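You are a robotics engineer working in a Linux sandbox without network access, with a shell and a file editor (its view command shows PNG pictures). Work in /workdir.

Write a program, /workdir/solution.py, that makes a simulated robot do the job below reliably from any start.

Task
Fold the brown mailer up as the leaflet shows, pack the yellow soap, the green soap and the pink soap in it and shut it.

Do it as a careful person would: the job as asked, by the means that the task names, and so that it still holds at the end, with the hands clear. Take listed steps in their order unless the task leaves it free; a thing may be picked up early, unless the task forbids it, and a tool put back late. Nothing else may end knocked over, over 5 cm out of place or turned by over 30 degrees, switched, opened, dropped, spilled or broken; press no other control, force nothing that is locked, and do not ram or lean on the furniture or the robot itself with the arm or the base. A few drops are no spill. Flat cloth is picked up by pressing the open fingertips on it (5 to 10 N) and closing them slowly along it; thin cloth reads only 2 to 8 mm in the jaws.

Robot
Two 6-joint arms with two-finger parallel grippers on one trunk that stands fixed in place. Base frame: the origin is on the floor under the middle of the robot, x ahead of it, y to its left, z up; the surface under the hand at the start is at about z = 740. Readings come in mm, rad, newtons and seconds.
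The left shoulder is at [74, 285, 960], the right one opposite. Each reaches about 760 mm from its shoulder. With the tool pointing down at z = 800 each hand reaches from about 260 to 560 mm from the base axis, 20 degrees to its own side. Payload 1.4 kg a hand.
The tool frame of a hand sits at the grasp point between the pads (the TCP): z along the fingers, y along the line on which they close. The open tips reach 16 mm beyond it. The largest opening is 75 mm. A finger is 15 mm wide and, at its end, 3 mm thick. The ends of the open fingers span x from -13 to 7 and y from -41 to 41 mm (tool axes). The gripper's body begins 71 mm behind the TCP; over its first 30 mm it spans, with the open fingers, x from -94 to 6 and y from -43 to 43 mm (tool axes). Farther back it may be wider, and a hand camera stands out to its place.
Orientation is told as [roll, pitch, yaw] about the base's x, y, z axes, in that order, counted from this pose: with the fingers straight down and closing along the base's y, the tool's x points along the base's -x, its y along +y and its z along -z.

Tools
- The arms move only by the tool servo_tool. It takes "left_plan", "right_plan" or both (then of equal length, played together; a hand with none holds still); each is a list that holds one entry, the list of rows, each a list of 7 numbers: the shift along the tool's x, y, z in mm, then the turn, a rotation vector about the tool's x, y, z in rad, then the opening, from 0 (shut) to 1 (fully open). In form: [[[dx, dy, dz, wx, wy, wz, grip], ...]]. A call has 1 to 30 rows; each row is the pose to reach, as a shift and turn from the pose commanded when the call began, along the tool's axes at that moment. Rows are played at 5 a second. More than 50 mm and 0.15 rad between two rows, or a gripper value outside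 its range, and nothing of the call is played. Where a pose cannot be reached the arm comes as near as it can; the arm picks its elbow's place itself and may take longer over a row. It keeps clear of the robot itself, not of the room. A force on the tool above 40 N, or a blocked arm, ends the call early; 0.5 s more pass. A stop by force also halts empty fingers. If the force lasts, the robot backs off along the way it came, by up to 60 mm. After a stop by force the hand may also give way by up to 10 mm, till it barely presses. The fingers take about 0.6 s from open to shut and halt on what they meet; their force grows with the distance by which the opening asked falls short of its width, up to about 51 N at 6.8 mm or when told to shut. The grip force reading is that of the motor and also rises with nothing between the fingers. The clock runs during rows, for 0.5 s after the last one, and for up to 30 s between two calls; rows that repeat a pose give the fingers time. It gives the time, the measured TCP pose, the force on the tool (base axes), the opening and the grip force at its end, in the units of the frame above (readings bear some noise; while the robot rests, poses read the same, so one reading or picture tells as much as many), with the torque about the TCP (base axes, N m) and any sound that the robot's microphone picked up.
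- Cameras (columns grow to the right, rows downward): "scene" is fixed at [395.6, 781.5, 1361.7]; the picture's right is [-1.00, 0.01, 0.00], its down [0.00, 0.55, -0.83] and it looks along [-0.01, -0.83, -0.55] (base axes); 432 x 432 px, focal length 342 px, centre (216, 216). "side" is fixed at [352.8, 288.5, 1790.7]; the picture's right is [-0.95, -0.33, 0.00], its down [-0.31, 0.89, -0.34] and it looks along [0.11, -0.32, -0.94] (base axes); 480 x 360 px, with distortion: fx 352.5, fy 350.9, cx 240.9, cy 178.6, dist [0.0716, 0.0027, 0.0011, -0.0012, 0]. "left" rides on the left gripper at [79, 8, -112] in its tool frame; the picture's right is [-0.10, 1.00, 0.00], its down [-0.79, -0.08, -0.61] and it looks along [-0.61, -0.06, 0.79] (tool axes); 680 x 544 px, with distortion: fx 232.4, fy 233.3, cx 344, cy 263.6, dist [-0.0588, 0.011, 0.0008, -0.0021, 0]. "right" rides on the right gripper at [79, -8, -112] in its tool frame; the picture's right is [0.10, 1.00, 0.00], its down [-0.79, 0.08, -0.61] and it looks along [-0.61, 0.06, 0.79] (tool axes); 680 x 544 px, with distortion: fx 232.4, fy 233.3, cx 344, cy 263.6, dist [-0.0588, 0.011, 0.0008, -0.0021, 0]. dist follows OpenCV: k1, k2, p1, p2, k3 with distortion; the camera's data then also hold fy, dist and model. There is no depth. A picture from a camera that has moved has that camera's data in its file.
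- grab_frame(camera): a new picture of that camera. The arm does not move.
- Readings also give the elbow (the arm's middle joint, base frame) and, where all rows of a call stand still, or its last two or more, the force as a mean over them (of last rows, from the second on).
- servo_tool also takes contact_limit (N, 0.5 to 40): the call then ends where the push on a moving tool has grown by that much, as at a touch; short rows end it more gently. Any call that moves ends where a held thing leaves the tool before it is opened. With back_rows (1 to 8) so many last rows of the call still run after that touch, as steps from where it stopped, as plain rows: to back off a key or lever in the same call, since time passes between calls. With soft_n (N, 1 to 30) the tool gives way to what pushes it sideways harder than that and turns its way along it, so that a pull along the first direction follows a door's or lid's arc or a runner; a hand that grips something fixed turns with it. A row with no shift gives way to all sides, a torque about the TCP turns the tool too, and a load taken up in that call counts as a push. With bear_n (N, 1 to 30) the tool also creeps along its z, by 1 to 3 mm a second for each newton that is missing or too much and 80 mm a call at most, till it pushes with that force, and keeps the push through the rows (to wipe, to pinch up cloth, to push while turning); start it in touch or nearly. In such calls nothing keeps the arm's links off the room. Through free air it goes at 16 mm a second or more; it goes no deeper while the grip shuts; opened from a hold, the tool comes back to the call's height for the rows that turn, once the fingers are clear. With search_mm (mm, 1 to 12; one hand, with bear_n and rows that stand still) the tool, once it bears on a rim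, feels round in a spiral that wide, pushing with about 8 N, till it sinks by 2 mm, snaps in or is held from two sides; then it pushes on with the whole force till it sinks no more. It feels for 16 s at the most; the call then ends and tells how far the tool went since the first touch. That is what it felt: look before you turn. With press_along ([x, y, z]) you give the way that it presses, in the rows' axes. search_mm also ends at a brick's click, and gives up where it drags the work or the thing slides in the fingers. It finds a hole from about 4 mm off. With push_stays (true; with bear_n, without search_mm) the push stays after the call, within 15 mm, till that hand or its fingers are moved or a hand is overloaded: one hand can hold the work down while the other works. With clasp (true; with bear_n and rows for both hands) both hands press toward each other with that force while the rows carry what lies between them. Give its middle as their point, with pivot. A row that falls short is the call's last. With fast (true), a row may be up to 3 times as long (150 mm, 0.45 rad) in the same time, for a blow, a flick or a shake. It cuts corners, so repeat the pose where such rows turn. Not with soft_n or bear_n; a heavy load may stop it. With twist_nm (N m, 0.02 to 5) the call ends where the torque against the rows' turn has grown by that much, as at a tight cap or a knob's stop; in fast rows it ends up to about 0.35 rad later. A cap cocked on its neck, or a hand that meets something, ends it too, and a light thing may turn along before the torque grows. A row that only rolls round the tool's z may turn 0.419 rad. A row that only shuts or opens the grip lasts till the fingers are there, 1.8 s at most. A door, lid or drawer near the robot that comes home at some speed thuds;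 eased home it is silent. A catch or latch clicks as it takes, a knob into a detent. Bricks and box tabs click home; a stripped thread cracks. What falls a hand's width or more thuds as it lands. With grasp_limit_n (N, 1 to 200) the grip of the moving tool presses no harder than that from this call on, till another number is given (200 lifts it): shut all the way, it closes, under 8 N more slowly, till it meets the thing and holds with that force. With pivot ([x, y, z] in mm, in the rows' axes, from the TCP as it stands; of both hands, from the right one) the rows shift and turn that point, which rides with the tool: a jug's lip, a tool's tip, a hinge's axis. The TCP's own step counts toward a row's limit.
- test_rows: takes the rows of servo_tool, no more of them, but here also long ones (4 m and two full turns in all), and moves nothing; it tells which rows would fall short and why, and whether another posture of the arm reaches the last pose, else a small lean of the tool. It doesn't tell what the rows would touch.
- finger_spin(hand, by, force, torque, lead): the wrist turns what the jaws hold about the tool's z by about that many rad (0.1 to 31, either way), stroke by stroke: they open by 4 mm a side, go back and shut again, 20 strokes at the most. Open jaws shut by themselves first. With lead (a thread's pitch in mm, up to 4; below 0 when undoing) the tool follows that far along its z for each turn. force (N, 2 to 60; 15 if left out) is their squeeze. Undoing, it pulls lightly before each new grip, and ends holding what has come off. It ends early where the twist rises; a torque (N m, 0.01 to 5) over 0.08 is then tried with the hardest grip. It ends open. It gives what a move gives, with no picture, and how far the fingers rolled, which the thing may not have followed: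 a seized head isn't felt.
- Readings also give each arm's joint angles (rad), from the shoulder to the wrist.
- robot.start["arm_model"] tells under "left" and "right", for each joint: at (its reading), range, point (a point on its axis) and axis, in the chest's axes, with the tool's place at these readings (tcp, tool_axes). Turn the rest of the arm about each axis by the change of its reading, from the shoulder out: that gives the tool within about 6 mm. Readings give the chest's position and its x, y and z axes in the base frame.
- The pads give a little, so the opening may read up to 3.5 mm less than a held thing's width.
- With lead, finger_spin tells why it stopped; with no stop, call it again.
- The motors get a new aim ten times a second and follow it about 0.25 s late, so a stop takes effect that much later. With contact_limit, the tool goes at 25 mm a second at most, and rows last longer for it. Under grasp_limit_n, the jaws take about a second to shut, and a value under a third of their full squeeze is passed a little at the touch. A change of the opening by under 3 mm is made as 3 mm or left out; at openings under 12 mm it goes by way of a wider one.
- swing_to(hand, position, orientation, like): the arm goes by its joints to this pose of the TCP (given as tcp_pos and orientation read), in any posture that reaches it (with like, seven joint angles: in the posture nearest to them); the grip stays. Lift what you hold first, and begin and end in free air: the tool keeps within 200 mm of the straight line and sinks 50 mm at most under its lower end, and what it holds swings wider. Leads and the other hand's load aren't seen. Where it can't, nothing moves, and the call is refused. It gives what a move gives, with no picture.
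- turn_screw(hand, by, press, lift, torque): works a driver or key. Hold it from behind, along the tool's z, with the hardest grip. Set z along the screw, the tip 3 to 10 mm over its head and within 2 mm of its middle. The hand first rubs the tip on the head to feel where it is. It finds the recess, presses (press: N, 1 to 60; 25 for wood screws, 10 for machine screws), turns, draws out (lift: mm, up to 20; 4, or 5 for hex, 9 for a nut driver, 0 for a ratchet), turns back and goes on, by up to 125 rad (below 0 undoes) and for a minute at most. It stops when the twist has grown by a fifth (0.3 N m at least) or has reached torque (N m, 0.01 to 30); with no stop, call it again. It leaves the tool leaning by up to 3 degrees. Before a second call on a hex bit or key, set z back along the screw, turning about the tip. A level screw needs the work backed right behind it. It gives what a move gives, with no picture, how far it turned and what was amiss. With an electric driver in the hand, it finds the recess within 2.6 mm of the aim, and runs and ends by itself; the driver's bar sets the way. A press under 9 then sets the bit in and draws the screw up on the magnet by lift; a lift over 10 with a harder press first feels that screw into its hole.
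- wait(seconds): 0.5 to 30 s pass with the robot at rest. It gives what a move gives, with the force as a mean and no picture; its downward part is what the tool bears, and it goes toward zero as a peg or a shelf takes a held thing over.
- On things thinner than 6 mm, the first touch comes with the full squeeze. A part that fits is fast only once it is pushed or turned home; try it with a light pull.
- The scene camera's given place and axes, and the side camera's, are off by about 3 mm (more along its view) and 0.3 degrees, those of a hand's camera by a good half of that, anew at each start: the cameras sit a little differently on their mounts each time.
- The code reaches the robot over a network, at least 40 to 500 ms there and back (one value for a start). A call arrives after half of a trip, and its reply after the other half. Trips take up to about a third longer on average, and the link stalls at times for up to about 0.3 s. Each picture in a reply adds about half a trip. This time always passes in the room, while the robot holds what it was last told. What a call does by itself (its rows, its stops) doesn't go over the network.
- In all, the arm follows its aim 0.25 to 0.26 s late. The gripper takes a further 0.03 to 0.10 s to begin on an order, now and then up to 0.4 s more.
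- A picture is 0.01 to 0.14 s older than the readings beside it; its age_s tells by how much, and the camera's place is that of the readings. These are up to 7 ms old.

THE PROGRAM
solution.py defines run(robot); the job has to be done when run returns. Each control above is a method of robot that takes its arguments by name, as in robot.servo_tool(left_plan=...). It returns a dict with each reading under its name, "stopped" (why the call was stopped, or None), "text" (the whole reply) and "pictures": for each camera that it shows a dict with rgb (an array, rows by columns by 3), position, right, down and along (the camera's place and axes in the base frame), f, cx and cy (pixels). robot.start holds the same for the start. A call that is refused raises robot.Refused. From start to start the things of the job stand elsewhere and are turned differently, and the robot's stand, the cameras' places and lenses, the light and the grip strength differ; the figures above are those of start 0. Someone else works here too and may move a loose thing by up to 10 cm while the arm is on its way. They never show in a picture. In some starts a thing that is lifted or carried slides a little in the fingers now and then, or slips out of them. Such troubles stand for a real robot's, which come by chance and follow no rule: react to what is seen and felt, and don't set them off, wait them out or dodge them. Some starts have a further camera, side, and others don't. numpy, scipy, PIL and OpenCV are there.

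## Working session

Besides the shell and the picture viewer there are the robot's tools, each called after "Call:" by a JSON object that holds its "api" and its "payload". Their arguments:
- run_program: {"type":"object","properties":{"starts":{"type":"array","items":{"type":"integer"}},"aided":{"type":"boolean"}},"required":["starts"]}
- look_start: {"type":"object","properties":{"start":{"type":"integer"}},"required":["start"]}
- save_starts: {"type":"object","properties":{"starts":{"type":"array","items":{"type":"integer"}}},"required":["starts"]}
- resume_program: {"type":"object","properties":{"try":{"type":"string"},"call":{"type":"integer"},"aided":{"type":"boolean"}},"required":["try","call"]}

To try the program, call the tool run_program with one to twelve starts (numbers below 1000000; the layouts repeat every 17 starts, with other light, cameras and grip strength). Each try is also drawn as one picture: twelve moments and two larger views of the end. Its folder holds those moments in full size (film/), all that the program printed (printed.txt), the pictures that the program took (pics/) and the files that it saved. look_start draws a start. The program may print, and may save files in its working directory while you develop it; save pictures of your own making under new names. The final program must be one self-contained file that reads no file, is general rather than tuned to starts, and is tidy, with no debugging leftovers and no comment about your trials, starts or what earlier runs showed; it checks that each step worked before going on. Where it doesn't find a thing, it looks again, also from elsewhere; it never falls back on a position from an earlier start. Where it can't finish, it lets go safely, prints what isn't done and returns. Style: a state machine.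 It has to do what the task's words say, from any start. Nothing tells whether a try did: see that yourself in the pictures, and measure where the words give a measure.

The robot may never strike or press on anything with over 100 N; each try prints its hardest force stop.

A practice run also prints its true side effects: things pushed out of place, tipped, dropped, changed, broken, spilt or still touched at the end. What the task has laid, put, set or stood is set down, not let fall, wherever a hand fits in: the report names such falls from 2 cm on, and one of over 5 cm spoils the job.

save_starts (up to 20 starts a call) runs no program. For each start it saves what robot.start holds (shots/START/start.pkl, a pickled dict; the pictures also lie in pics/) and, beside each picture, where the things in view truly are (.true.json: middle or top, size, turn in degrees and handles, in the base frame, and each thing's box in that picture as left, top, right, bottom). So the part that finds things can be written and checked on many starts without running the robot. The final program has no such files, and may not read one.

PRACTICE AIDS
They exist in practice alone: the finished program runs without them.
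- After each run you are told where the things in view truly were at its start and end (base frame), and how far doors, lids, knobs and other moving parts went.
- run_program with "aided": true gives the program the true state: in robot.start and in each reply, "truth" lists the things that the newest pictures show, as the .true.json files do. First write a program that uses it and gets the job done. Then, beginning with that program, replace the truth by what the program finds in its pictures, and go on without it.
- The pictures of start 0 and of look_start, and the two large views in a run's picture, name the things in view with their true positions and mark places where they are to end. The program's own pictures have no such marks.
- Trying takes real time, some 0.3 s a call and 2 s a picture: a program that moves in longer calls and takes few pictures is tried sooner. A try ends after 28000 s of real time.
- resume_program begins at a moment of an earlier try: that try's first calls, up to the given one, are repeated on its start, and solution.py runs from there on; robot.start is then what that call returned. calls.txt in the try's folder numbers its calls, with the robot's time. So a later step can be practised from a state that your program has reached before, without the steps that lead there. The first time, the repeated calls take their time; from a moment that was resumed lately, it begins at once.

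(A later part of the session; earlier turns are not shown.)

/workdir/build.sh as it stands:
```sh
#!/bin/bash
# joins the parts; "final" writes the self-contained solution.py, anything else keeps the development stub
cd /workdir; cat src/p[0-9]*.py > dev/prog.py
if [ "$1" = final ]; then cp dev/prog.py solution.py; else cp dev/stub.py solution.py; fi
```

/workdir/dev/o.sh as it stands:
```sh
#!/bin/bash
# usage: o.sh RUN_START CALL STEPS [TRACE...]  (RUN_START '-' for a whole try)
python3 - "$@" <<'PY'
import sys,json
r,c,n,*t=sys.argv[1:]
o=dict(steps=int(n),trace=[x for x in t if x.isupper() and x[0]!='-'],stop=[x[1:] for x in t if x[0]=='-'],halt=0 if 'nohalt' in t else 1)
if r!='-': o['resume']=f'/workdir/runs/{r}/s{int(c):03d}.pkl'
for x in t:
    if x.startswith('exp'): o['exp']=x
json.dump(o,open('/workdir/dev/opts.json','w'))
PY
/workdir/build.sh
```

```bash
cd /workdir; cat src/p6_job.py
```

```text
# ----------------------------------------------------------------------------------------- the job

class State(Enum):
    """The states; each value names the method that carries it out."""
    RECOVER = 'recover'
    FIND = 'find'
    FIND_SOAP = 'find_soap'
    MOVE_SOAP = 'move_soap'
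    STAND_UP = 'stand_up'
    CENTRE = 'centre'
    BACK_EAR = 'fold_back_ear'
    BACK_WALL = 'raise_back_wall'
    FRONT_WALL = 'raise_front_wall'
    FRONT_EAR = 'fold_front_ear'
    SIDE_WALL = 'roll_side_wall'
    PACK = 'pack'
    CREASE_WINGS = 'crease_wings'
    CREASE_TUCK = 'crease_tuck'
    WINGS_IN = 'put_wings_in'
    TUCK_IN = 'put_tuck_in'
    PRESS_HOME = 'press_home'
    DONE = 'done'


class Job(Hands):
    """The state machine. Every state begins and ends with both hands clear above the mailer."""

    TRIES = 4
    SOAP_LEAN = 27  # the lean of a grip that keeps the hand clear of the upright lid

    def __init__(self, robot):
        super().__init__(robot)
        self.found = self.troubled = False
        self.home = self.first_home = None
        self.soaps = {}  # the poses of those on the mat
        self.packed = {}  # the x of each in the mailer
        self.tries = Counter()

    def run(self):
        state, *subject = step = self.decide()
        while state is not State.DONE and self.tries[step] < self.TRIES:
            self.tries[step] += 1
            self.carry_out(state, subject)
            state, *subject = step = self.decide()
        print('The mailer is folded, packed and shut.' if state is State.DONE else f'Not done: {self.left_to_do()}.')

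    def carry_out(self, state, subject):
        self.arms.heard = ''
        try:
            getattr(self, state.value)(*subject)
            self.survey()
        except (Trouble, self.robot.Refused) as trouble:
            self.note_trouble(state, trouble)
        else:
            self.troubled = False
            del self.tries[State.RECOVER, ]

    def note_trouble(self, state, trouble):
        print(f'Trouble in {state.name}: {trouble}')
        self.troubled = True

    def left_to_do(self):
        folding = ['folding the walls'] * any(('outer', side) not in self.model.locked for side in BOTH)
        packing = [f'packing the {name} soap' for name in SOAP_HUES if name not in self.packed]
        return ', '.join(folding + packing + ['shutting the lid'])

    def decide(self):
        """The next state and its subject, from what the model shows."""
        angle, walls = self.model.angle, [side for side in BOTH if ('outer', side) not in self.model.locked]
        if self.troubled:
            return State.RECOVER,
        if not self.found:
            return State.FIND,
        if angle('floor') > 8:
            return State.STAND_UP,
        for name, soap in self.soaps.items():
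            awkward = self.awkward(soap, 18 if self.tries[State.PACK, name] else 14)
            if (self.crowds(soap) if walls else awkward) and self.tries[State.MOVE_SOAP, name] < self.TRIES:
                return State.MOVE_SOAP, name
        if len(walls) == 2:
            flat = bool(angle('back') < 25)
            if self.off(self.first_home if flat else self.home) and self.tries[State.CENTRE, flat] < self.TRIES:
                return State.CENTRE, flat
            for side in BOTH:
                if flat and angle(('back_ear', side)) < 82:
                    return State.BACK_EAR, side
            if flat:
                return State.BACK_WALL,
            if angle('front') < 72:
                return State.FRONT_WALL,
        for side in walls:
            if angle(('front_ear', side)) < 82:
                return State.FRONT_EAR, side
        if walls:
            return State.SIDE_WALL, -self.nearer_hand() if len(walls) == 2 else walls[0]
        for name in SOAP_HUES:
            if name not in self.packed:
                return State.PACK if name in self.soaps else State.FIND_SOAP, name
        if angle('lid') < 25:
            if min(angle(('wing', side)) for side in BOTH) < 45:
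                return State.CREASE_WINGS,
            return (State.CREASE_TUCK,) if angle('tuck') < 45 else (State.WINGS_IN,)
        if angle('lid') < 56 or angle('tuck') < 82:
            return State.TUCK_IN,
        return (State.PRESS_HOME,) if angle('lid') < 86 else (State.DONE,)

    # ---- looking round

    def survey(self):
        """Takes the hands to where they wait, and looks with both."""
        place = on_table(*np.clip(self.model.place[:2, 3], (360, -70), (440, 70)))
        self.move(BOTH, Way(READY, place=place), grip=WIDEST, grasp_limit_n=200)
        for side in sorted(self.arms.adrift):
            self.arms.swing(side, self.arms.goal[side])
        self.note_soaps(self.look(BOTH, slid=6))
        self.model.at_rest = self.model.state[Model.CREASES].copy()

    def recover(self):
        """Puts back a soap that is still held, lets go, draws the hands out, and doubts every loose crease."""
        for side, load in list(self.load.items()):
            if self.holds_soap(side):
                with suppress(Trouble):
                    self.rise(side, 0 if norm(apply(self.real(side), TIP)[:2]) > 200 else 95)
                    self.put_down(side, load.lean, load.origin, apply(self.real(side), TIP)[2] - 5)
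        self.load.clear()
        for side in BOTH:
            with suppress(Trouble):
                self.jaws(side, max(40, self.arms.width(side) + 10), grasp_limit_n=200)
                self.move(side, backed(self.real(side), 45), step=20)
            with suppress(Trouble):
                self.rise(side, 130)
        self.model = self.model.with_creases(self.model.state[Model.CREASES], 25)

    def fixed_views(self):
        return [self.view_of(self.picture(camera)) for camera in self.robot.start['pictures'] if camera not in SIDE_NAME.values()]

    def find(self):
        """Finds the blank and the soaps, and chooses where to work."""
        for side in BOTH:
            self.arms.swing(side, self.for_arm(side, Way(shifted(READY, z=30), place=on_table(*HOME)))[0])
        self.jaws(BOTH, WIDEST)
        views = []
        for side in BOTH:
            picture = self.picture(SIDE_NAME[side])
            mount, seen = find_mount(View(picture, side), self.arms.width(side))
            self.mount[side] = mount if seen > 0.4 else self.mount[side]
            views.append(self.view_of(picture, side))
        fixed = self.fixed_views()
        place, fit = max(find_blank(fixed), find_blank(views), key=lambda found: found[1])
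        if fit < 0.3:
            raise Trouble('the blank is not seen')
        self.model = Model(place)
        views = self.look(BOTH) + fixed
        self.note_soaps(views)
        self.choose_home(views)
        self.found = True

    def note_soaps(self, views):
        """Notes where the soaps are that these pictures show. The nearest view counts."""
        seen = [(norm(soap[:3, 3] - view.eye) * (1 if view.side else 0.4), name, soap) for view in views
                for name, soap in find_soaps(view, SOAP_HUES.keys() - self.packed.keys(), self.model.place).items()]
        for _, name, soap in sorted(seen, key=lambda item: -item[0]):
            if self.model.locked or panel_at(apply(inv(self.model.place), soap[:3, 3])) == 255:
                self.soaps[name] = soap
        for name, soap in list(self.soaps.items()):
            if self.model.locked and in_mailer(self.model.place, soap[:3, 3]):
                self.packed[name] = apply(inv(self.model.place), self.soaps.pop(name)[:3, 3])[0]
                self.model.cover_floor()

    def choose_home(self, views):
        """Where the mailer is worked on: midway between the soaps, and short of what stands behind the flat blank."""
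        ys = [soap[1, 3] for soap in self.soaps.values()]
        y = np.clip((min([y for y in ys if y > 0], default=300) + max([y for y in ys if y < 0], default=-300)) / 2, -20, 20)
        far = max(apply(self.model.place, outline)[:, 0].max() for outline in OUTLINE)
        while far < 660 and on_mat(views, far + 20, y, 0, 100) > 0.85:
            far += 10
        self.home, self.first_home = on_table(HOME[0], y), on_table(np.clip(far - 273, 300, 360), y)

    def off(self, home, slack=1):
        distance, angle = apart(self.model.place, home)
        return distance > 22 * slack or angle > 7 * slack

    # ---- placing the mailer

    def stand_up(self):
        """Presses a blank that has toppled backward down onto its floor again, by a side strip."""
        def on_strip(angle, clear=0):
            return from_front(apply(about(BACK_CREASE, EX, -angle), (140, -15, HALF)) + clear * EZ, 15, 15)

        side, angle = self.nearer_hand(), self.model.angle('floor')
        self.move(side, on_strip(angle, 70), on_strip(angle, 20), grip=0)
        self.move(side, *map(on_strip, np.linspace(angle, 0, 8)), step=6, hold=3)
        self.move(side, on_strip(0, 8), step=2)
        self.rise(side, 130)
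        self.model.expect('floor', 0)

    def centre(self, flat):
        """Slides the mailer to its place under two fingertips."""
        start, goal = self.model.place, self.first_home if flat else self.home
        press = 3.5 + 1.5 * self.tries[State.CENTRE, flat]
        spots = np.array([(x, y, 0) for x in range(-210, 211, 10) for y in range(-100, 200, 10)], float)
        spots = spots[(panel_at(spots[:, None] + 24 * np.vstack([np.eye(3), -np.eye(3)])) != 255).all(1)]
        if any(self.model.angle(name) > 8 for name in INDEX):
            spots = spots[(np.abs(spots[:, 0]) > 145) & (np.abs(spots[:, 1]) < 25)]

        def finger(side, z, force=0):
            wanted = (390, -130 * side, TABLE)
            spot = min(spots, key=lambda p: sum(norm(apply(T, p) - wanted) ** 2 for T in (start, goal)))
            return Way(from_front((0, 0, z), 8), force=-force * EZ, place=on_table(*apply(start, spot)[:2]))

        def tips():
            return np.array([apply(self.true_pose(side), TIP) for side in BOTH])

        def drag(side):
            now, tip = self.model.place, apply(self.true_pose(side), TIP)
            shifts = [apply(between(now, goal, share) @ inv(now), tip) - tip for share in np.linspace(0, 1, 9)]
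            return [Way(self.held(side), force=-press * EZ, place=shifted(now, *shift[:2])) for shift in shifts]

        self.move(BOTH, lambda side: [finger(side, 100), finger(side, 22)], grip=0)
        self.look(BOTH)
        if apart(self.model.place, start)[0] > 12:
            return
        self.move(BOTH, lambda side: [finger(side, 1.5), finger(side, 0, press)], step=8)
        for _ in range(3):
            before = tips()
            self.move(BOTH, drag, step=14)
            expected = carried(before, tips()) @ self.model.place
            self.model.put(expected, 10, 5)
            self.look(BOTH, free=False)
            if not self.off(goal, 0.6) or self.off(expected):
                break
        self.move(BOTH, lambda side: [Way(self.real(side), force=-2 * EZ), *(shifted(self.real(side), z=z) for z in (10, 100))])

    def carry_home(self, sides):
        """Slides the mailer to its place with hands that grip it."""
        if apart(self.model.place, self.home)[0] > 8 or apart(self.model.place, self.home)[1] > 3:
            self.move(sides, lambda side: [Way(shifted(self.held(side), z=z), place=place)
                                           for z, place in ((2, None), (2, self.home), (0, self.home))], step=18)
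            self.model.put(self.home, 6, 3)

    # ---- front and back walls, and their ears

    def pin(self, side, T, force):
        """Holds the blank down with the shut fingertips. Returns the Way that does so."""
        way = Way(shifted(T, z=-1), force=-force * EZ)
        self.move(side, T, way, step=7)
        return way

    def push_flap(self, side, pin, ways, step):
        """One hand goes through these Ways, while the one that pins the blank pushes back."""
        holding = self.held(-side)
        back = [Way(holding, force=pin.force + way.force * (1, -1, 0)) for way in ways]
        self.move(BOTH, lambda hand: ways if hand == side else back, step=step)

    def fold_flap(self, side, pin, name, finger, crease, length, force, slant, lowest):
        """With a fingertip under a raised flap, folds it far over, so that it springs back to upright.

        The finger begins with this slant, and with its tip at the height `lowest`.
        """
        first = np.clip(self.model.angle(name), 12, 60)
        under = np.clip((length * sin(first) - lowest) / cos(slant), 9, 0.36 * length)

        def lifting(a):
            lean = np.interp(a, (35, 70), (slant, 20))
            z = max(length * sin(a) - under * cos(lean), lowest)
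            return finger(crease + length * cos(a) - under * sin(lean), z, lean, -0.6 * force, 0.25 * force)

        def pressing(a, f):
            reach, lean = 0.77 * length, np.interp(a, (90, 150), (20, 10))
            return finger(crease + reach * cos(a) + HALF * sin(a), reach * sin(a) - HALF * cos(a), lean, -f * sin(a), f * cos(a))

        self.push_flap(side, pin, [lifting(a) for a in np.linspace(first, 70, 10)], 10)
        self.model.expect(name, 50, 25)
        self.look(side, free=False)
        if self.model.angle(name) < 35:
            self.move(side, finger(crease + length + 8, 75, 15))
            return
        over = [pressing(a, force * np.interp(a, (78, 156), (0.5, 1))) for a in np.linspace(78, 156, 7)]
        self.push_flap(side, pin, over, 12)
        self.arms.wait(5)
        self.push_flap(side, pin, [pressing(135, force / 3), pressing(112, 0), pressing(90, 0), finger(crease + 14, 90, 10)], 20)
        self.model.expect(name, 85, 22)

    def fold_back_ear(self, side):
        """Pries an ear up by its cut edge till it leaves room for a fingertip, and then folds it."""
        ear, length, spot = ('back_ear', side), 48.2, from_front((55, 76, HALF), 10)
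        edge = EAR_X + length
        self.move(BOTH, lambda hand: [at_back_ear(edge + 8, z, 10) if hand == side else Way(shifted(spot, z=z), 0) for z in (75, 16)])
        self.look(BOTH)
        pin = self.pin(-side, spot, 16)
        for _ in range(3):
            if self.model.angle(ear) > 9:
                self.move(side, at_back_ear(edge + 6, 2, 20), step=10)
                self.fold_flap(side, pin, ear, at_back_ear, EAR_X, length, 3.5, 20, 2)
                break
            ways = [at_back_ear(edge + 6, 3, 10), at_back_ear(edge + 6, -1.5, 10, 0, -3), at_back_ear(edge, -1.5, 10, -7, -2)]
            ways += [at_back_ear(EAR_X + np.sqrt(length ** 2 - z ** 2), z - 2, 10, z / 9 - 7) for z in range(4, 37, 4)]
            self.push_flap(side, pin, ways + [at_back_ear(edge + 8, 36, 10), at_back_ear(edge + 8, 16, 15)], 7)
            self.model.expect(ear, 12, 9)
            self.look(side)
        self.rise(BOTH)

    def rise(self, sides, z=90):
        """Lifts the hands straight up till the fingertips are at least this high."""
        def ways(side):
            T = self.real(side)
< truncated lines 307-426 >
...lf.move(side, *(roller(under_strip(a, a / 5, a / 5, 40), *rest)
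                          for a, *rest in ((20, 40, 15, 0), (32, 35, 22, 0), (45, 30, 28, 30), (60, 25, 28, 60))), step=14)
        self.expect_strip(side, 66, 7, 6, 7)
        self.look(side, slid=5, tipped=1)
        self.move(side, roller(under_strip(73, 14, 16, 42), 25, grip=66), roller(under_strip(82, 18, 30, 42), 25, grip=66),
                  roller(under_strip(88, 22, 45, 40), 27, grip=64), roller(under_strip(90, 25, 62, 40), 27, grip=60),
                  step=14, contact_limit=16)
        self.expect_strip(side, 90, 60, 14, 8)
        self.look(side, slid=4, tipped=1)
        if first:
            upright = about(BACK_CREASE, EX, np.clip(91 - self.model.angle('back'), 0, 14)) @ self.held(-side)
            self.move(-side, Way(upright, force=-8 * EZ), step=8)
            self.model.expect('back', 90, 3)
        self.move(side, roller((56, 53), 16, grip=52), roller((58, 40), 8, grip=46), roller((62, 26), 3, grip=40),
                  roller((70, 19), grip=32), roller((80, 17), grip=22), roller((87, 18), grip=14), step=14, contact_limit=20, may_stop=True)
        self.expect_strip(side, 90, 72, 100, 8)
        self.click_home(side)
        self.jaws(BOTH, 34, grasp_limit_n=200)
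        self.move(BOTH, lambda hand: [backed(self.real(hand), 75)], step=25)
        if ('outer', side) not in self.model.locked:
            raise Trouble('the tabs did not click')

    def click_home(self, side):
        """Pinches a rolled wall and strokes it downward, harder each time, till its tabs click."""
        for squeeze in (8, 9, 12, 14):
            if 'heard: click' not in self.arms.heard:
                self.move(side, roller((90, 22), grip=14), grip=14, hold=1, grasp_limit_n=200, may_stop=True)
                self.move(side, self.held(side), grip=0, hold=3, grasp_limit_n=squeeze)
                self.move(side, shifted(self.held(side), z=-13), step=4, hold=1, may_stop=True)
        if 'heard: click' in self.arms.heard:
            self.model.lock(side)

    def expect_strip(self, side, outer, top, inner, sd):
        for name, angle in (('outer', outer), ('top', top), ('inner', inner)):
            self.model.expect((name, side), angle, sd)

    # ---- soaps

    def hand_for(self, soap):
        return RIGHT if soap[1, 3] < self.home[1, 3] else LEFT

    def ease_at(self, soap, lean):
        side = self.hand_for(soap)
        return min(ease(side, self.model.as_read(side, soap @ on_soap(lean, z))) for z in (0, 45))

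    def crowds(self, soap, room=280):
        """Whether a soap lies where the blank or a hand will be."""
        x, y = soap[:2, 3]
        return np.hypot(x - np.clip(x, self.first_home[0, 3], self.home[0, 3]), y - self.home[1, 3]) < room

    def awkward(self, soap, margin):
        """Whether a soap can't be taken with the grip that packing needs."""
        return self.ease_at(soap, self.SOAP_LEAN) < margin

    def find_soap(self, name):
        """Looks for a soap with the fixed cameras, then with the hands from several places."""
        self.note_soaps(self.fixed_views())
        lookouts = [Way(from_front((60, -10, 150), 10, 5)), Way(from_side((250, 0, 190)), place=on_table(340, 0)),
                    Way(from_front((320, 0, 190), 0, 5), place=on_table(400, 0))]
        for way in lookouts:
            for side in BOTH:
                if name not in self.soaps.keys() | self.packed.keys():
                    self.move(side, way)
                    self.note_soaps([self.snap(side)])
                    self.move(side, Way(READY, place=self.home))

    def take(self, name, lean, margin):
        """Lifts a soap off the mat, if the arm has this margin there. Returns the hand, and where the soap lay."""
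        soap = self.soaps[name]
        side = self.hand_for(soap)
        for z, y in ((120, 15), (45, 0), (45, 0), (45, 0)):
            self.move(side, Way(on_soap(lean, z, y), place=soap), grip=WIDEST)
            aim, soap = soap, self.see_soap(side, name, soap)
            if self.hand_for(soap) != side or self.ease_at(soap, lean) < margin:
                raise Trouble(f'the {name} soap lies elsewhere now')
            if z < 100 and apart(aim, soap)[0] < 12:
                break
        self.move(side, Way(on_soap(lean), place=soap), step=15, contact_limit=15, may_stop=True)
        if np.max(np.divide(apart(soap, self.see_soap(side, name, soap)), (10, 15))) > 1:
            raise Trouble(f'the {name} soap has moved')
        self.move(side, self.held(side), grip=0, hold=2, grasp_limit_n=10)
        del self.soaps[name]
        if not self.holds_soap(side):
            raise Trouble(f'the {name} soap is not in the fingers')
        self.load[side] = Load(apply(inv(on_soap(lean)), SOAP_CORNERS * 1.15), lean, soap)
        clear = shifted(soap, x=max(0, 370 - soap[0, 3]))  # nearer the trunk the camera has no room to turn
        self.move(side, *(Way(on_soap(lean, CARRY), place=place) for place in (soap, clear)), step=25)
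        return side, soap

    def see_soap(self, side, name, near):
        """A soap's pose from a hand's camera: of its two like ones, that which is turned about as `near` is."""
        self.arms.wait(0.5)
        self.arms.settle(side)
        self.meant[side] = self.arms.goal[side]
        del self.soaps[name]
        seen = find_soaps(self.snap(side), [name], self.model.place, 0.6).get(name)
        if seen is None or apart(seen, near)[0] > 140:
            raise Trouble(f'the {name} soap is not where it was')
        self.soaps[name] = seen
        return min(both_ways(seen), key=lambda soap: apart(soap, near)[1])

    def holds_soap(self, side):
        return 36 < self.arms.width(side) < 47

    def move_soap(self, name):
        """Moves a soap to free mat, where it is out of the way and easy to take."""
        views = self.fixed_views() + [self.snap(side) for side in BOTH]
        self.note_soaps(views)
        soap, lean = max(((soap, lean) for soap in both_ways(self.soaps[name]) for lean in (0, 8, 16, 27)),
                         key=lambda grip: min(self.ease_at(*grip), 15) + 3 * grip[0][0, 1] - grip[1] / 20)
        side = self.hand_for(soap)
        spots = [on_table(x, -side * y, z=TABLE) for x in range(340, 561, 15) for y in range(270, 430, 12)]
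        spots = [spot for spot in spots if not self.crowds(spot, 302) and not self.awkward(spot, 22)]

        def merit(spot):
            others = [apart(spot, other)[0] for key, other in self.soaps.items() if key != name]
            free = max(on_mat(views, *spot[:2, 3], 55, 50) + 0.3 * (apart(spot, soap)[0] < 60), 0.5)
            return min(free, 0.95) + min([*others, 110]) / 100 - apart(spot, soap)[0] / 2000

        spot = max(spots, key=merit)
        self.soaps[name] = soap
        side, start = self.take(name, lean, 0)
        spot[2, 3] = start[2, 3]
        self.put_down(side, lean, spot)
        self.rise(side, 130)
        self.note_soaps([self.snap(side)])

    def put_down(self, side, lean, spot, height=CARRY):
        """Carries a soap to a spot on the mat, and sets it down."""
        self.move(side, *(Way(on_soap(lean, z), place=spot) for z in (height, CARRY)), step=25)
        self.move(side, Way(on_soap(lean, -6), place=spot), step=10, contact_limit=8, may_stop=True)
        self.load.clear()
        self.jaws(side, WIDEST, grasp_limit_n=200)

    def pack(self, name):
        """Sets a soap down in the third of the mailer that is most free."""
        side, start = self.take(name, self.SOAP_LEAN, 10)
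        slot = max((1, 0, -1), key=lambda slot: min([45, *(abs(53 * slot * side - x) for x in self.packed.values())]))
        lean = -10 * slot

        def above(z, y=0):
            return shifted(pose(turn(EY, lean)) @ on_soap(self.SOAP_LEAN), 53 * slot, 4 + y, HALF + 0.35 * abs(lean) + z)

        aside = max(0, 160 - 53 * slot)
        self.move(side, shifted(above(CARRY, -25), x=aside + 30), shifted(above(85, -25), x=aside),
                  above(85, -20), above(74, -6), step=30)
        self.look(side)
        self.move(side, above(30), above(-3), step=15, contact_limit=8, may_stop=True)
        if not self.holds_soap(side) or apply(self.real(side), TIP)[2] > 32:
            raise Trouble(f'the {name} soap did not go in')
        self.load.clear()
        self.jaws(side, 50)
        self.move(side, above(30), above(70, -8), above(110, -25))
        self.note_soaps([self.snap(side)])

    # ---- the lid

    def crease_wings(self):
        """Takes the lid by both wings, and creases one after the other."""
        def wings(right, left):
            self.move(BOTH, lambda side: [shifted(on_wing(angle), z=-1) for angle in (right if side == RIGHT else left)])

        now = {side: self.model.angle(('wing', side)) for side in BOTH}
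        self.move(BOTH, lambda side: [shifted(backed(on_wing(now[side]), 85), y=-25), backed(on_wing(now[side]), 52)], grip=40)
        self.look(BOTH)
        self.move(BOTH, lambda side: [on_wing(now[side])], step=18)
        self.jaws(BOTH, 0)
        self.carry_home(BOTH)
        wings(np.linspace(now[RIGHT], 120, 11), np.linspace(now[LEFT], 35, 11))
        self.arms.wait(2)
        wings(np.linspace(120, 35, 9), np.linspace(35, 120, 9))
        self.arms.wait(2)
        wings(np.linspace(35, 62, 6), np.linspace(120, 62, 6))
        for side in BOTH:
            self.model.expect(('wing', side), 60, 12)
        self.let_go(BOTH, distance=70)

    def crease_tuck(self):
        """The left hand holds the lid by a wing, and the right one turns the tuck."""
        wing, lid, tuck = (self.model.angle(name) for name in (('wing', LEFT), 'lid', 'tuck'))
        self.move(BOTH, lambda side: [backed(on_tuck(lid, tuck) if side == RIGHT else on_wing(wing, lid), d) for d in (85, 60)], grip=40)
        self.look(BOTH)
        wing, lid, tuck = (self.model.angle(name) for name in (('wing', LEFT), 'lid', 'tuck'))

        def bend(angles, **options):
            self.move(BOTH, lambda side: [on_tuck(*pair) if side == RIGHT else shifted(on_wing(wing, pair[0]), z=-1)
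                                          for pair in angles], **options)

        bend([(lid, tuck)], step=20)
        self.jaws(BOTH, 0)
        bend(np.linspace((lid, tuck), (-30, 112), 11), step=25)
        self.arms.wait(3)
        bend([(-20, 95), (-10, 75), (0, 62)], step=25)
        self.model.expect('lid', 0, 7)
        self.model.expect('tuck', 58, 12)
        self.let_go(BOTH, distance=70)

    def put_wings_in(self):
        """Both hands squeeze the wings in and lower the lid between the side walls; then one creases the lid."""
        lid, tuck = self.model.angle('lid'), self.model.angle('tuck')
        self.move(BOTH, round_wing(lid, tuck, 160, 26, 75, 20), round_wing(lid, tuck, 124, 26, 64, 12))
        self.look(BOTH)
        lid, tuck = self.model.angle('lid'), self.model.angle('tuck')
        self.move(BOTH, round_wing(lid, tuck, 105, 30, 64, 10), round_wing(lid, tuck, 88, 33, 64, 6), step=10)
        for side in BOTH:
            self.model.expect(('wing', side), 92, 7)
        self.look(BOTH)
        self.move(BOTH, *(round_wing(angle, tuck + bend, 87, 32, 62, clear) for angle, bend, clear
                          in ((lid + 2, 4, -2), (12, 10, -3), (25, 14, -3.5), (42, 16, -3.5))), step=12)
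        self.model.expect('lid', 42, 9)
        self.model.expect('tuck', tuck + 12, 9)
        self.move(RIGHT, shifted(self.held(RIGHT), 10, -8, 14), shifted(self.held(RIGHT), 10, -25, 30))
        self.move(RIGHT, poke(on_lid(42, 84, 15) + 35 * EZ, 18, 10))
        self.look(RIGHT, slid=6)
        self.move(RIGHT, poke(on_lid(40, 84, 15), 18, 10), poke(on_lid(48, 84, 15), 18, 10), step=10)
        self.move(LEFT, shifted(self.held(LEFT), 20, z=10), shifted(self.held(LEFT), 110, -20, 40))
        self.move(RIGHT, *(poke(on_lid(angle, 84, 15), 18, 10) for angle in np.linspace(52, 78, 5)), step=10, contact_limit=20)
        self.arms.wait(3)
        self.move(RIGHT, *(poke(on_lid(angle, 84, 15), 18, 10) for angle in (65, 55, 45)),
                  poke(on_lid(42, 84, 15) + 35 * EZ, 18, 10), step=15)
        self.model.expect('lid', 46, 10)
        self.model.expect('tuck', tuck, 9)

    def put_tuck_in(self):
        """The left hand backs the mailer, and the right one draws the tuck in behind the front wall."""
        def backing(y, z):
            return poke((0, WALL_Y + y, WALL_HEIGHT + z), 48, -12)

        def at_tuck(lid, tuck, away, clear=0):
            return fork(*apply(tuck_frame(lid, tuck), (0, HALF + clear, 42))[1:], away, 70)

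        def draw(*ways):
            self.move(RIGHT, *(way._replace(place=aim) for way in ways), step=8, contact_limit=22)

        self.move(RIGHT, poke((30, -85, 160), 15, 25))
        self.move(LEFT, shifted(backing(22, 45).pose, x=60), backing(22, 15), grip=0)
        self.look(LEFT)
        self.move(LEFT, backing(16, -14), backing(2, -14), step=15)
        self.move(RIGHT, at_tuck(self.model.angle('lid'), self.model.angle('tuck'), 25, 22), grip=70)
        self.look(RIGHT)
        lid, aim = min(self.model.angle('lid'), 49), self.model.place
        draw(at_tuck(self.model.angle('lid'), self.model.angle('tuck') + 5, 25))
        for tuck in (88, 106, 119, 119, 119, 119):  # both soft arms give way, so the aim goes beyond the mailer
            way = at_tuck(lid, tuck, 35 - tuck / 7.5)
            draw(way)
            self.model.expect('lid', lid + 1, 6)
            self.model.expect('tuck', tuck - 6, 9)
            self.look(RIGHT, slid=6, free=False)
            _, short, low = np.clip(way.pose[:3, 3] - self.real(RIGHT)[:3, 3], -8, 8)
            if tuck == 119 and short < 3:
                break
            aim = aim @ pose(None, (0, 1.4 * short, 0.5 * low))
        aim = between(aim, self.model.place, 0.3)
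        draw(fork(-34, 88, 16, 56), fork(-35, 85, 13, 42))
        self.model.expect('lid', 52, 7)
        self.model.expect('tuck', 128, 10)
        self.look(RIGHT, slid=5, free=False)
        self.move(RIGHT, fork(-40, 76, 12, 40, 3), fork(-44, 73, 11, 42, 5), fork(-58, 74, 9, 56, 5), step=8)
        self.move(LEFT, *(shifted(self.held(LEFT), *shift) for shift in ((0, 15, 5), (60, 20, 60), (160, -20, 80))))
        self.move(RIGHT, fork(-72, 72, 4, 58, 5), step=8)
        self.move(RIGHT, shifted(self.held(RIGHT), y=-12, z=70), step=20)
        self.model.expect('lid', 65, 12)
        self.model.expect('tuck', 90, 20)

    def press_home(self):
        lid = self.model.angle('lid')
        self.move(RIGHT, poke(on_lid(lid, 82) + 50 * EZ, 12, 8), poke(on_lid(lid, 82) + 20 * EZ, 12, 8))
        self.look(RIGHT)
        self.move(RIGHT, *(poke(on_lid(angle, 82), 12, 8) for angle in np.linspace(lid, 90, 4)),
                  poke(on_lid(90, 82, clear=-8), 12, 8), step=8, hold=2, contact_limit=20, may_stop=True)
        self.rise(RIGHT, 150)
        self.model.expect('lid', 86, 9)
        self.model.expect('tuck', 92, 6)


def run(robot):
    Job(robot).run()
```

```bash
cd /workdir; sed -n 300,430p src/p6_job.py
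```

```text
            self.look(side)
        self.rise(BOTH)

    def rise(self, sides, z=90):
        """Lifts the hands straight up till the fingertips are at least this high."""
        def ways(side):
            T = self.real(side)
            return [shifted(T, z=8), shifted(T, z=max(8, z - apply(T, TIP)[2]))]

        self.move(sides, ways)

    def raise_back_wall(self):
        """Takes the back wall by its ears, and creases it."""
        def low(angle):
            return on_back_ear(angle, angle - 2, 14, 22)

        def high(angle):
            return on_back_ear(angle, angle - 50, 28, 16)

        self.move(BOTH, backed(low(0), 52), grip=36)
        self.look(BOTH)
        self.move(BOTH, low(0), step=15)
        self.jaws(BOTH, 0)
        self.move(BOTH, *(shifted(low(angle), z=-1) for angle in range(5, 51, 5)), step=12)
        self.model.expect('back', 48, 9)
        self.look(BOTH, slid=6, tipped=1, free=False)
        for side in BOTH:
            self.jaws(side, 24)
            self.move(side, on_back_ear(50, 25, 24, 18), high(50))
            self.jaws(side, 0)
        self.carry_home(BOTH)
        self.move(BOTH, *(shifted(high(angle), z=-1) for angle in range(55, 98, 6)), step=12)
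        self.arms.wait(10)
        self.move(BOTH, high(85), high(72), high(60), high(50), step=12)
        self.model.expect('back', 46, 10)
        self.let_go(BOTH)

    def nearer_hand(self):
        return RIGHT if self.model.place[1, 3] < 0 else LEFT

    def raise_front_wall(self):
        """One hand tips the blank by its lid, so that the other gets under the front wall; then it pins the floor."""
        side, spot = self.nearer_hand(), tool(vec(14, 14, HALF), vec(-sin(32), sin(3), -cos(32)), vec(cos(59), -sin(59), 0), TIP)
        pin = Way(shifted(spot, z=-1), force=-24 * EZ)

        def on_back(tip, y=0, z=0):
            point = apply(inv(self.model.place) @ self.model.frames[INDEX['lid']], (55, 160, HALF))
            return Way(from_front(apply(about(BACK_CREASE, EX, -tip), point) + (0, y, z), 15, 18), 0)

        def beside(out, z, lean, push=0):
            return at_front_wall(out, z, lean, push, grip=70)

        self.move(BOTH, lambda hand: [beside(128, 110, 10), beside(128, 18, 20)] if hand == side else [on_back(0, -40, 60), on_back(0, -14, 14)])
        self.look(BOTH)
        tip = 13 if self.model.angle('front') < 15 else 0
        self.move(-side, on_back(0), on_back(tip), step=8)
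        self.move(side, beside(116, 9, 24), beside(93, 7, 30), step=14)
        self.move(-side, on_back(0, -10, 10), shifted(spot, z=70), shifted(spot, z=14))
        self.move(BOTH, lambda hand: [beside(93, 7, 30, -1), beside(93, 7, 30, -3.5)] if hand == side
                  else [shifted(spot, z=4), Way(pin.pose, force=pin.force - 3.5 * EY)], step=7)
        self.model.expect('front', max(self.model.angle('front'), 24), 11)
        self.look(side, free=False)
        if self.model.angle('front') > 9:
            self.fold_flap(side, pin, 'front', at_front_wall, WALL_Y, 64, 6, 30, 7)
        self.rise(BOTH, 110)
        for hand in BOTH:  # the floor bends the ears back a little
            self.model.expect(('front_ear', hand), -12, 8)

    def fold_front_ear(self, side):
        """One hand holds the front wall upright, and the other pushes an ear round."""
        ear, wall = ('front_ear', side), self.model.angle('front')
        self.move(-side, on_front_wall(90, 80), on_front_wall(wall, 40), grip=32)
        self.look(-side)
        self.move(-side, on_front_wall(wall), step=15)
        self.jaws(-side, 0)
        self.move(-side, on_front_wall(91))
        self.carry_home(-side)
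        self.move(-side, Way(self.held(-side), force=-10 * EZ))
        self.model.expect('front', 91, 3)
        first = min(self.model.angle(ear), 60) - 28
        self.move(side, at_front_ear(first, z=110), at_front_ear(first, z=74), grip=0)
        self.look(side, slid=5)
        self.move(side, at_front_ear(first), *(at_front_ear(a, np.interp(a, (-20, 150), (0, 4)))
                                               for a in np.linspace(first, 144, 14)), step=14)
        self.arms.wait(5)
        self.move(side, at_front_ear(125, 1), at_front_ear(95), at_front_ear(75), at_front_ear(75, z=100), step=20)
        self.model.expect(ear, 85, 25)
        self.let_go(-side, distance=60)

    # ---- side walls

    def hold_back_wall(self, side):
        """Takes the back wall by an ear, and stands it nearly upright."""
        def grip(angle):
            return on_back_ear(angle, angle - 42, 17, 36)

        now = self.model.angle('back')
        self.move(side, backed(on_back_ear(now, 15, 17, 36), 60), backed(on_back_ear(now, 6, 17, 36), 36), grip=34)
        self.look(side)
        now = self.model.angle('back')
        self.move(side, grip(now), step=15)
        self.jaws(side, 0)
        self.carry_home(side)
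        self.move(side, *(shifted(grip(angle), z=-1) for angle in np.linspace(now, 84, 7)), step=14)
        self.model.expect('back', 82, 6)
        self.look(side, slid=5, free=False)

    def hold_side_wall(self, side):
        self.move(side, roller((78, 110), grip=34, y=-35), roller((78, 76), grip=34, y=-22))
        self.look(side)
        self.move(side, roller((78, 30), grip=34), step=20)
        self.jaws(side, 0)
        self.carry_home(side)

    def roll_side_wall(self, side):
        """One hand tips the mailer; the other gets under the side strip, and rolls it over the ears."""
        first = not self.model.locked
        (self.hold_back_wall if first else self.hold_side_wall)(-side)
        self.move(side, roller((250, 100), 40, 10), roller((250, 45), 40, 10))
        self.look(side, slid=5)
        if self.model.angle('back') < 65 or self.model.angle('floor') > 8:
            raise Trouble('the back wall does not stand')
        holding = self.held(-side)
        self.move(-side, about(FLOOR_EDGE, EY, 14) @ holding, step=12)
        self.move(side, roller((245, 22), 40, 10), roller((205, 18), 40, 10), step=20)
        self.move(-side, Way(holding, force=-8 * EZ), step=12)
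        self.move(side, *(roller(under_strip(a, a / 5, a / 5, 40), *rest)
                          for a, *rest in ((20, 40, 15, 0), (32, 35, 22, 0), (45, 30, 28, 30), (60, 25, 28, 60))), step=14)
        self.expect_strip(side, 66, 7, 6, 7)
        self.look(side, slid=5, tipped=1)
        self.move(side, roller(under_strip(73, 14, 16, 42), 25, grip=66), roller(under_strip(82, 18, 30, 42), 25, grip=66),
```

```bash
cd /workdir; dev/o.sh - 0 34 nohalt; cat dev/stub.py; cat dev/sum.sh; cat src/p4_motion.py
```

```text
import sys; sys.path.insert(0,'/workdir/dev')
import harness
def run(robot): harness.run(robot)
#!/bin/bash
# usage: sum.sh RUN [full]  - short story of each start
for d in /workdir/runs/$1_start*; do echo "--- $(basename $d)"
if [ -n "$2" ]; then cat $d/log.txt; else
python3 - $d <<'PY'
import sys,re
L=open(sys.argv[1]+'/log.txt').read().split('\n'); out=''
for l in L:
    if l.startswith('=='):
        m=re.match(r'== (\w+) \[(.*)\] call (\d+)',l); out+=f" {''.join(w[0]+w[1].lower() for w in m[1].split('_'))}{m[2].strip(chr(39))[:2].replace('1','R').replace('-R','L')}@{m[3]}"
    elif l.startswith('  ~'): out+=' '+l.strip()
    elif l.startswith('     >'):
        if not any(k in l for k in ('was asked','force on the tool changed','held thing left','heard: click')): out+=' |'+l[7:110]+'|'
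    elif re.match(r'  \w+ +v\d+',l):
        ag=min(map(int,re.search(r' ag([-\d/]+)',l)[1].split('/'))); bad=[w for w in l.split() if re.search(r'=-?\d+~',w) and abs(int(w.split('=')[1].split('~')[0])-int(w.split('~')[1]))>8]
        tilt=re.search(r'tilt(\d+)',l)
        if ag<42 or bad or (tilt and int(tilt[1])>3): out+=f" [{re.search(r'v[0-9]+',l)[0]} ag{ag} {' '.join(bad)} {tilt[0] if tilt else ''}]"
    elif not l.startswith('  ') or l.startswith(('  !!','   box','  File','    ')) and not l.startswith('     L'): out+=' '+l.strip().replace('TROUBLE Trouble','').replace('; the commanded pose is now the measured one','')[:230]
print(out.strip())
PY
fi; done
# ------------------------------------------------------------------------------------------ motion

MOST_ROWS = 30


class Trouble(Exception):
    """A step did not go as planned."""


def cut_up(starts, paths, step, angle):
    """The hands' paths of (pose, opening) in rows of at most this step and angle, keeping pace with each other."""
    rows, last = {side: [] for side in paths}, dict(starts)
    for i in range(max(map(len, paths.values()))):
        goals = {side: path[min(i, len(path) - 1)] for side, path in paths.items()}
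        spans = [np.divide(apart(last[side][0], T), (step, angle)) for side, (T, _) in goals.items()]
        count = max(1, int(np.ceil(np.max(spans) - 1e-6)))
        for side, (T, grip) in goals.items():
            start, old_grip = last[side]
            rows[side] += [(on_the_way(side, start, T, t), old_grip + t * (grip - old_grip))
                           for t in np.arange(1, count + 1) / count]
        last = goals
    return rows


class Arms:
    """Moves the arms through poses as they are read, ahead of the friction in their joints."""

    def __init__(self, robot):
        self.robot, self.reply, self.heard = robot, robot.start, ''
        self.goal = {side: self.reading(side) for side in BOTH}
        self.sent = dict(self.goal)  # the goal with the allowance for friction
        self.grip = {side: min(self.width(side), WIDEST) for side in BOTH}
        self.lag = {side: np.zeros(6) for side in BOTH}
        self.adrift = set(BOTH)  # hands whose commanded pose is only roughly known

    def reading(self, side):
        name = SIDE_NAME[side]
        R = Rotation.from_euler('xyz', self.reply[name + '_orientation']).as_matrix()
        return pose(R @ TOOL_DOWN, self.reply[name + '_tcp_pos'])

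    def width(self, side):
        return self.reply[SIDE_NAME[side] + '_gripper_width']

    def call(self, name, **arguments):
        self.reply = getattr(self.robot, name)(**arguments)
        self.heard += self.reply['text']

    def wait(self, seconds):
        self.call('wait', seconds=seconds)

    def swing(self, side, T):
        """Goes to a pose by the joints, which also makes the commanded pose known again."""
        self.call('swing_to', hand=SIDE_NAME[side], position=T[:3, 3].tolist(),
                  orientation=Rotation.from_matrix(T[:3, :3] @ TOOL_DOWN).as_euler('xyz').tolist(),
                  like=np.insert(arm_angles(side, T)[0], 2, 0).tolist())
        self.goal[side] = self.sent[side] = self.reading(side) if self.reply['stopped'] else T
        if not self.reply['stopped']:
            self.adrift.discard(side)

    def settle(self, side):
        """Takes stock of a hand that rests in free air."""
        self.goal[side] = self.reading(side)
        if side in self.adrift:
            self.sent[side] = arm_bent(side, self.goal[side], self.lag[side])
        self.lag[side] = arm_angles(side, self.sent[side])[0] - arm_angles(side, self.goal[side])[0]

    def ahead(self, side, rows):
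        """The rows with each joint commanded ahead by as much as it will trail."""
        last = arm_angles(side, self.goal[side])[0]
        for T, grip in rows:
            q = arm_angles(side, T)[0]
            self.lag[side] += (np.sign(q - last) * JOINT_LAG - self.lag[side]) * np.minimum(1, np.abs(q - last) / rad(0.15))
            last = q
            yield within_reach(side, arm_bent(side, T, self.lag[side])), grip

    def play(self, rows, **options):
        """Plays each hand's rows of (pose, opening) in one call. Returns how many it got through, and what was amiss."""
        plans = {}
        for side, part in rows.items():
            steps = [(inv(self.sent[side]) @ T, np.clip(grip / WIDEST, 0, 1)) for T, grip in part]
            plans[SIDE_NAME[side] + '_plan'] = [[np.r_[T[:3, 3], logr(T[:3, :3]), grip].tolist() for T, grip in steps]]
        self.call('servo_tool', **plans, **options)
        stopped, amiss = self.reply['stopped'] or '', None
        short = re.search(r'(\w+) hand out of reach.* short by (\S+) mm and (\S+) rad', self.reply['text'])
        last = re.search(r'row (\d+)', stopped or (short[0] if short else ''))
        done = int(last[1]) if last else MOST_ROWS
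        for side, part in rows.items():
            self.sent[side], self.grip[side] = part[:done][-1]
        for side, name in SIDE_NAME.items():
            if stopped or short and short[1] == name:
                self.sent[side] = self.reading(side)
                self.adrift.add(side)
            if f'({name} hand): the held thing left' in stopped and self.grip[side] > 0:
                return done, None  # open fingers lose nothing
        if short and (float(short[2]) > 3 or float(short[3]) > 0.07):
            amiss = short[0]
        return done, stopped or amiss

    def follow(self, paths, step, **options):
        """Plays each hand's path of (pose, opening). Returns why it ended early, or None."""
        rows = cut_up({side: (self.goal[side], self.grip[side]) for side in paths}, paths, step, min(7.5, step / 2.2))
        rows = {side: list(self.ahead(side, rows[side])) for side in paths}
        while any(rows.values()):
            rows = cut_up({side: (self.sent[side], self.grip[side]) for side in paths}, rows, 49, 8.4)
            done, amiss = self.play({side: part[:MOST_ROWS] for side, part in rows.items()}, **options)
            if amiss:
                self.goal |= {side: self.reading(side) for side in paths}
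                return amiss
            rows = {side: part[done:] for side, part in rows.items()}
        self.goal |= {side: path[-1][0] for side, path in paths.items()}
        return None


TIP = vec(1.5, 0, 18)  # the end of the shut fingers, in the tool's frame
Way = namedtuple('Way', 'pose grip force point place', defaults=(None, None, TIP, None))
Way.__doc__ = """A pose for the right hand in the mailer's frame (or in that of `place`); the left hand mirrors it.

On the way there the opening goes to `grip`, and the tool's `point` comes to push with `force`.
"""
Load = namedtuple('Load', 'corners lean origin')
Load.__doc__ = "A soap in a hand: its corners in the tool's frame, the lean of the grip, and where it lay."


def mirrored(side, T):
    return np.diag([side, 1, 1, 1]) @ T @ np.diag([1, side, 1, 1])


def each(sides):
    return sides if isinstance(sides, tuple) else (sides,)


class Hands:
    """Moves the hands in the mailer's frame, and keeps the model up to date from their cameras."""

    def __init__(self, robot):
        self.robot, self.arms = robot, Arms(robot)
        self.model = Model(on_table(*HOME))
        self.mount = {side: nominal_mount(side) for side in BOTH}
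        self.meant = dict(self.arms.goal)  # the goals without what is added for pushing
        self.load = {}

    def true_pose(self, side):
        return self.model.truly(side, self.arms.reading(side))

    def real(self, side):
        """Where the hand is, as a pose for a Way."""
        return mirrored(side, inv(self.model.place) @ self.true_pose(side))

    def held(self, side):
        """Where the hand was last sent, as a pose for a Way."""
        return mirrored(side, inv(self.model.place) @ self.model.truly(side, self.meant[side]))

    def for_arm(self, side, way):
        """A Way's pose as the arm will read it, without and with what is added for pushing."""
        place = self.model.place if way.place is None else way.place
        T = self.model.as_read(side, place @ mirrored(side, way.pose))
        if way.force is None:
            return T, T
        force = place[:3, :3] @ (way.force * vec(side, 1, 1))
        return T, arm_bent(side, T, arm_give(side, T, force, way.point * vec(1, side, 1)))

    def move(self, sides, *ways, grip=None, step=45, hold=0, may_stop=False, **options):
        """Takes one hand or both through Ways or plain poses, or through what a function gives for each side.

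        The opening goes to `grip` at once, rows are at most `step` mm long, and the last one is played
        `hold` more times. An early end raises Trouble, unless it is a stop and `may_stop` is set.
        """
        paths, meant = {}, {}
        for side in each(sides):
            opening = self.arms.grip[side] = self.arms.grip[side] if grip is None else grip
            paths[side] = []
            for way in ways[0](side) if callable(ways[0]) else ways:
                way = way if isinstance(way, Way) else Way(way)
                opening = opening if way.grip is None else min(way.grip, WIDEST)
                meant[side], goal = self.for_arm(side, way)
                paths[side].append((goal, opening))
            paths[side] += paths[side][-1:] * hold
        ended = self.arms.follow(paths, step, **options)
        for side in paths:
            self.model.hand_moved(side, 0.04 + np.dot(apart(self.meant[side], meant[side]), (1 / 400, 1 / 60)))
            self.meant[side] = self.arms.goal[side] if ended else meant[side]
        if ended and not (may_stop and self.arms.reply['stopped']):
            raise Trouble(ended)

    def jaws(self, sides, grip, **options):
        """Changes the opening where the hands are."""
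        for side in each(sides):
            self.arms.grip[side] = grip
        self.arms.follow({side: [(self.arms.goal[side], grip)] for side in each(sides)}, 45, **options)

    def let_go(self, sides, grip=30, distance=50):
        self.jaws(sides, grip)
        self.move(sides, lambda side: [backed(self.real(side), distance)])

    def view_of(self, picture, side=None):
        """A picture as a View in which the grippers, and a soap in them, are marked."""
        view = View(picture, side)
        if side:
            view.reading, view.mount = self.arms.reading(side), self.mount[side]
            self.model.aim(view)
        for hand in BOTH:
            parts = hand_parts(self.arms.width(hand))[:-1 if hand == side else None]
            parts += [self.load[hand].corners] if hand in self.load else []
            view.hide([apply(self.true_pose(hand), part) for part in parts])
        return view

    def picture(self, camera):
        return self.robot.grab_frame(camera=camera)['pictures'][camera]

    def snap(self, side):
        return self.view_of(self.picture(SIDE_NAME[side]), side)

    def look(self, sides, slid=3, tipped=0.5, free=True):
        """Fits the model to new pictures; `slid` and `tipped` tell how far the mailer may have moved."""
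        self.arms.wait(0.5)
        for side in each(sides) if free else ():
            self.arms.settle(side)
            self.meant[side] = self.arms.goal[side]
        views = [self.snap(side) for side in each(sides)]
        self.model.loosen(slid, tipped)
        best = self.model.updated(views)
        doubted = [view.side for view in views if best.agreement[view.side] < 0.5 or best.strain > 60]
        if doubted:
            others = [self.model.moved(views)] + [best.strayed(views, side) for side in doubted]
            best = max(best, *others, key=lambda model: model.score + 30 * (model is best))
        if min(best.agreement.values()) < 0.45:
            best = max(best, best.refound(views), key=lambda model: model.score + 30 * (model is best))
        if min(best.agreement.values()) < 0.2:
            raise Trouble('the mailer is not as expected')
        self.model = best
        return views
```

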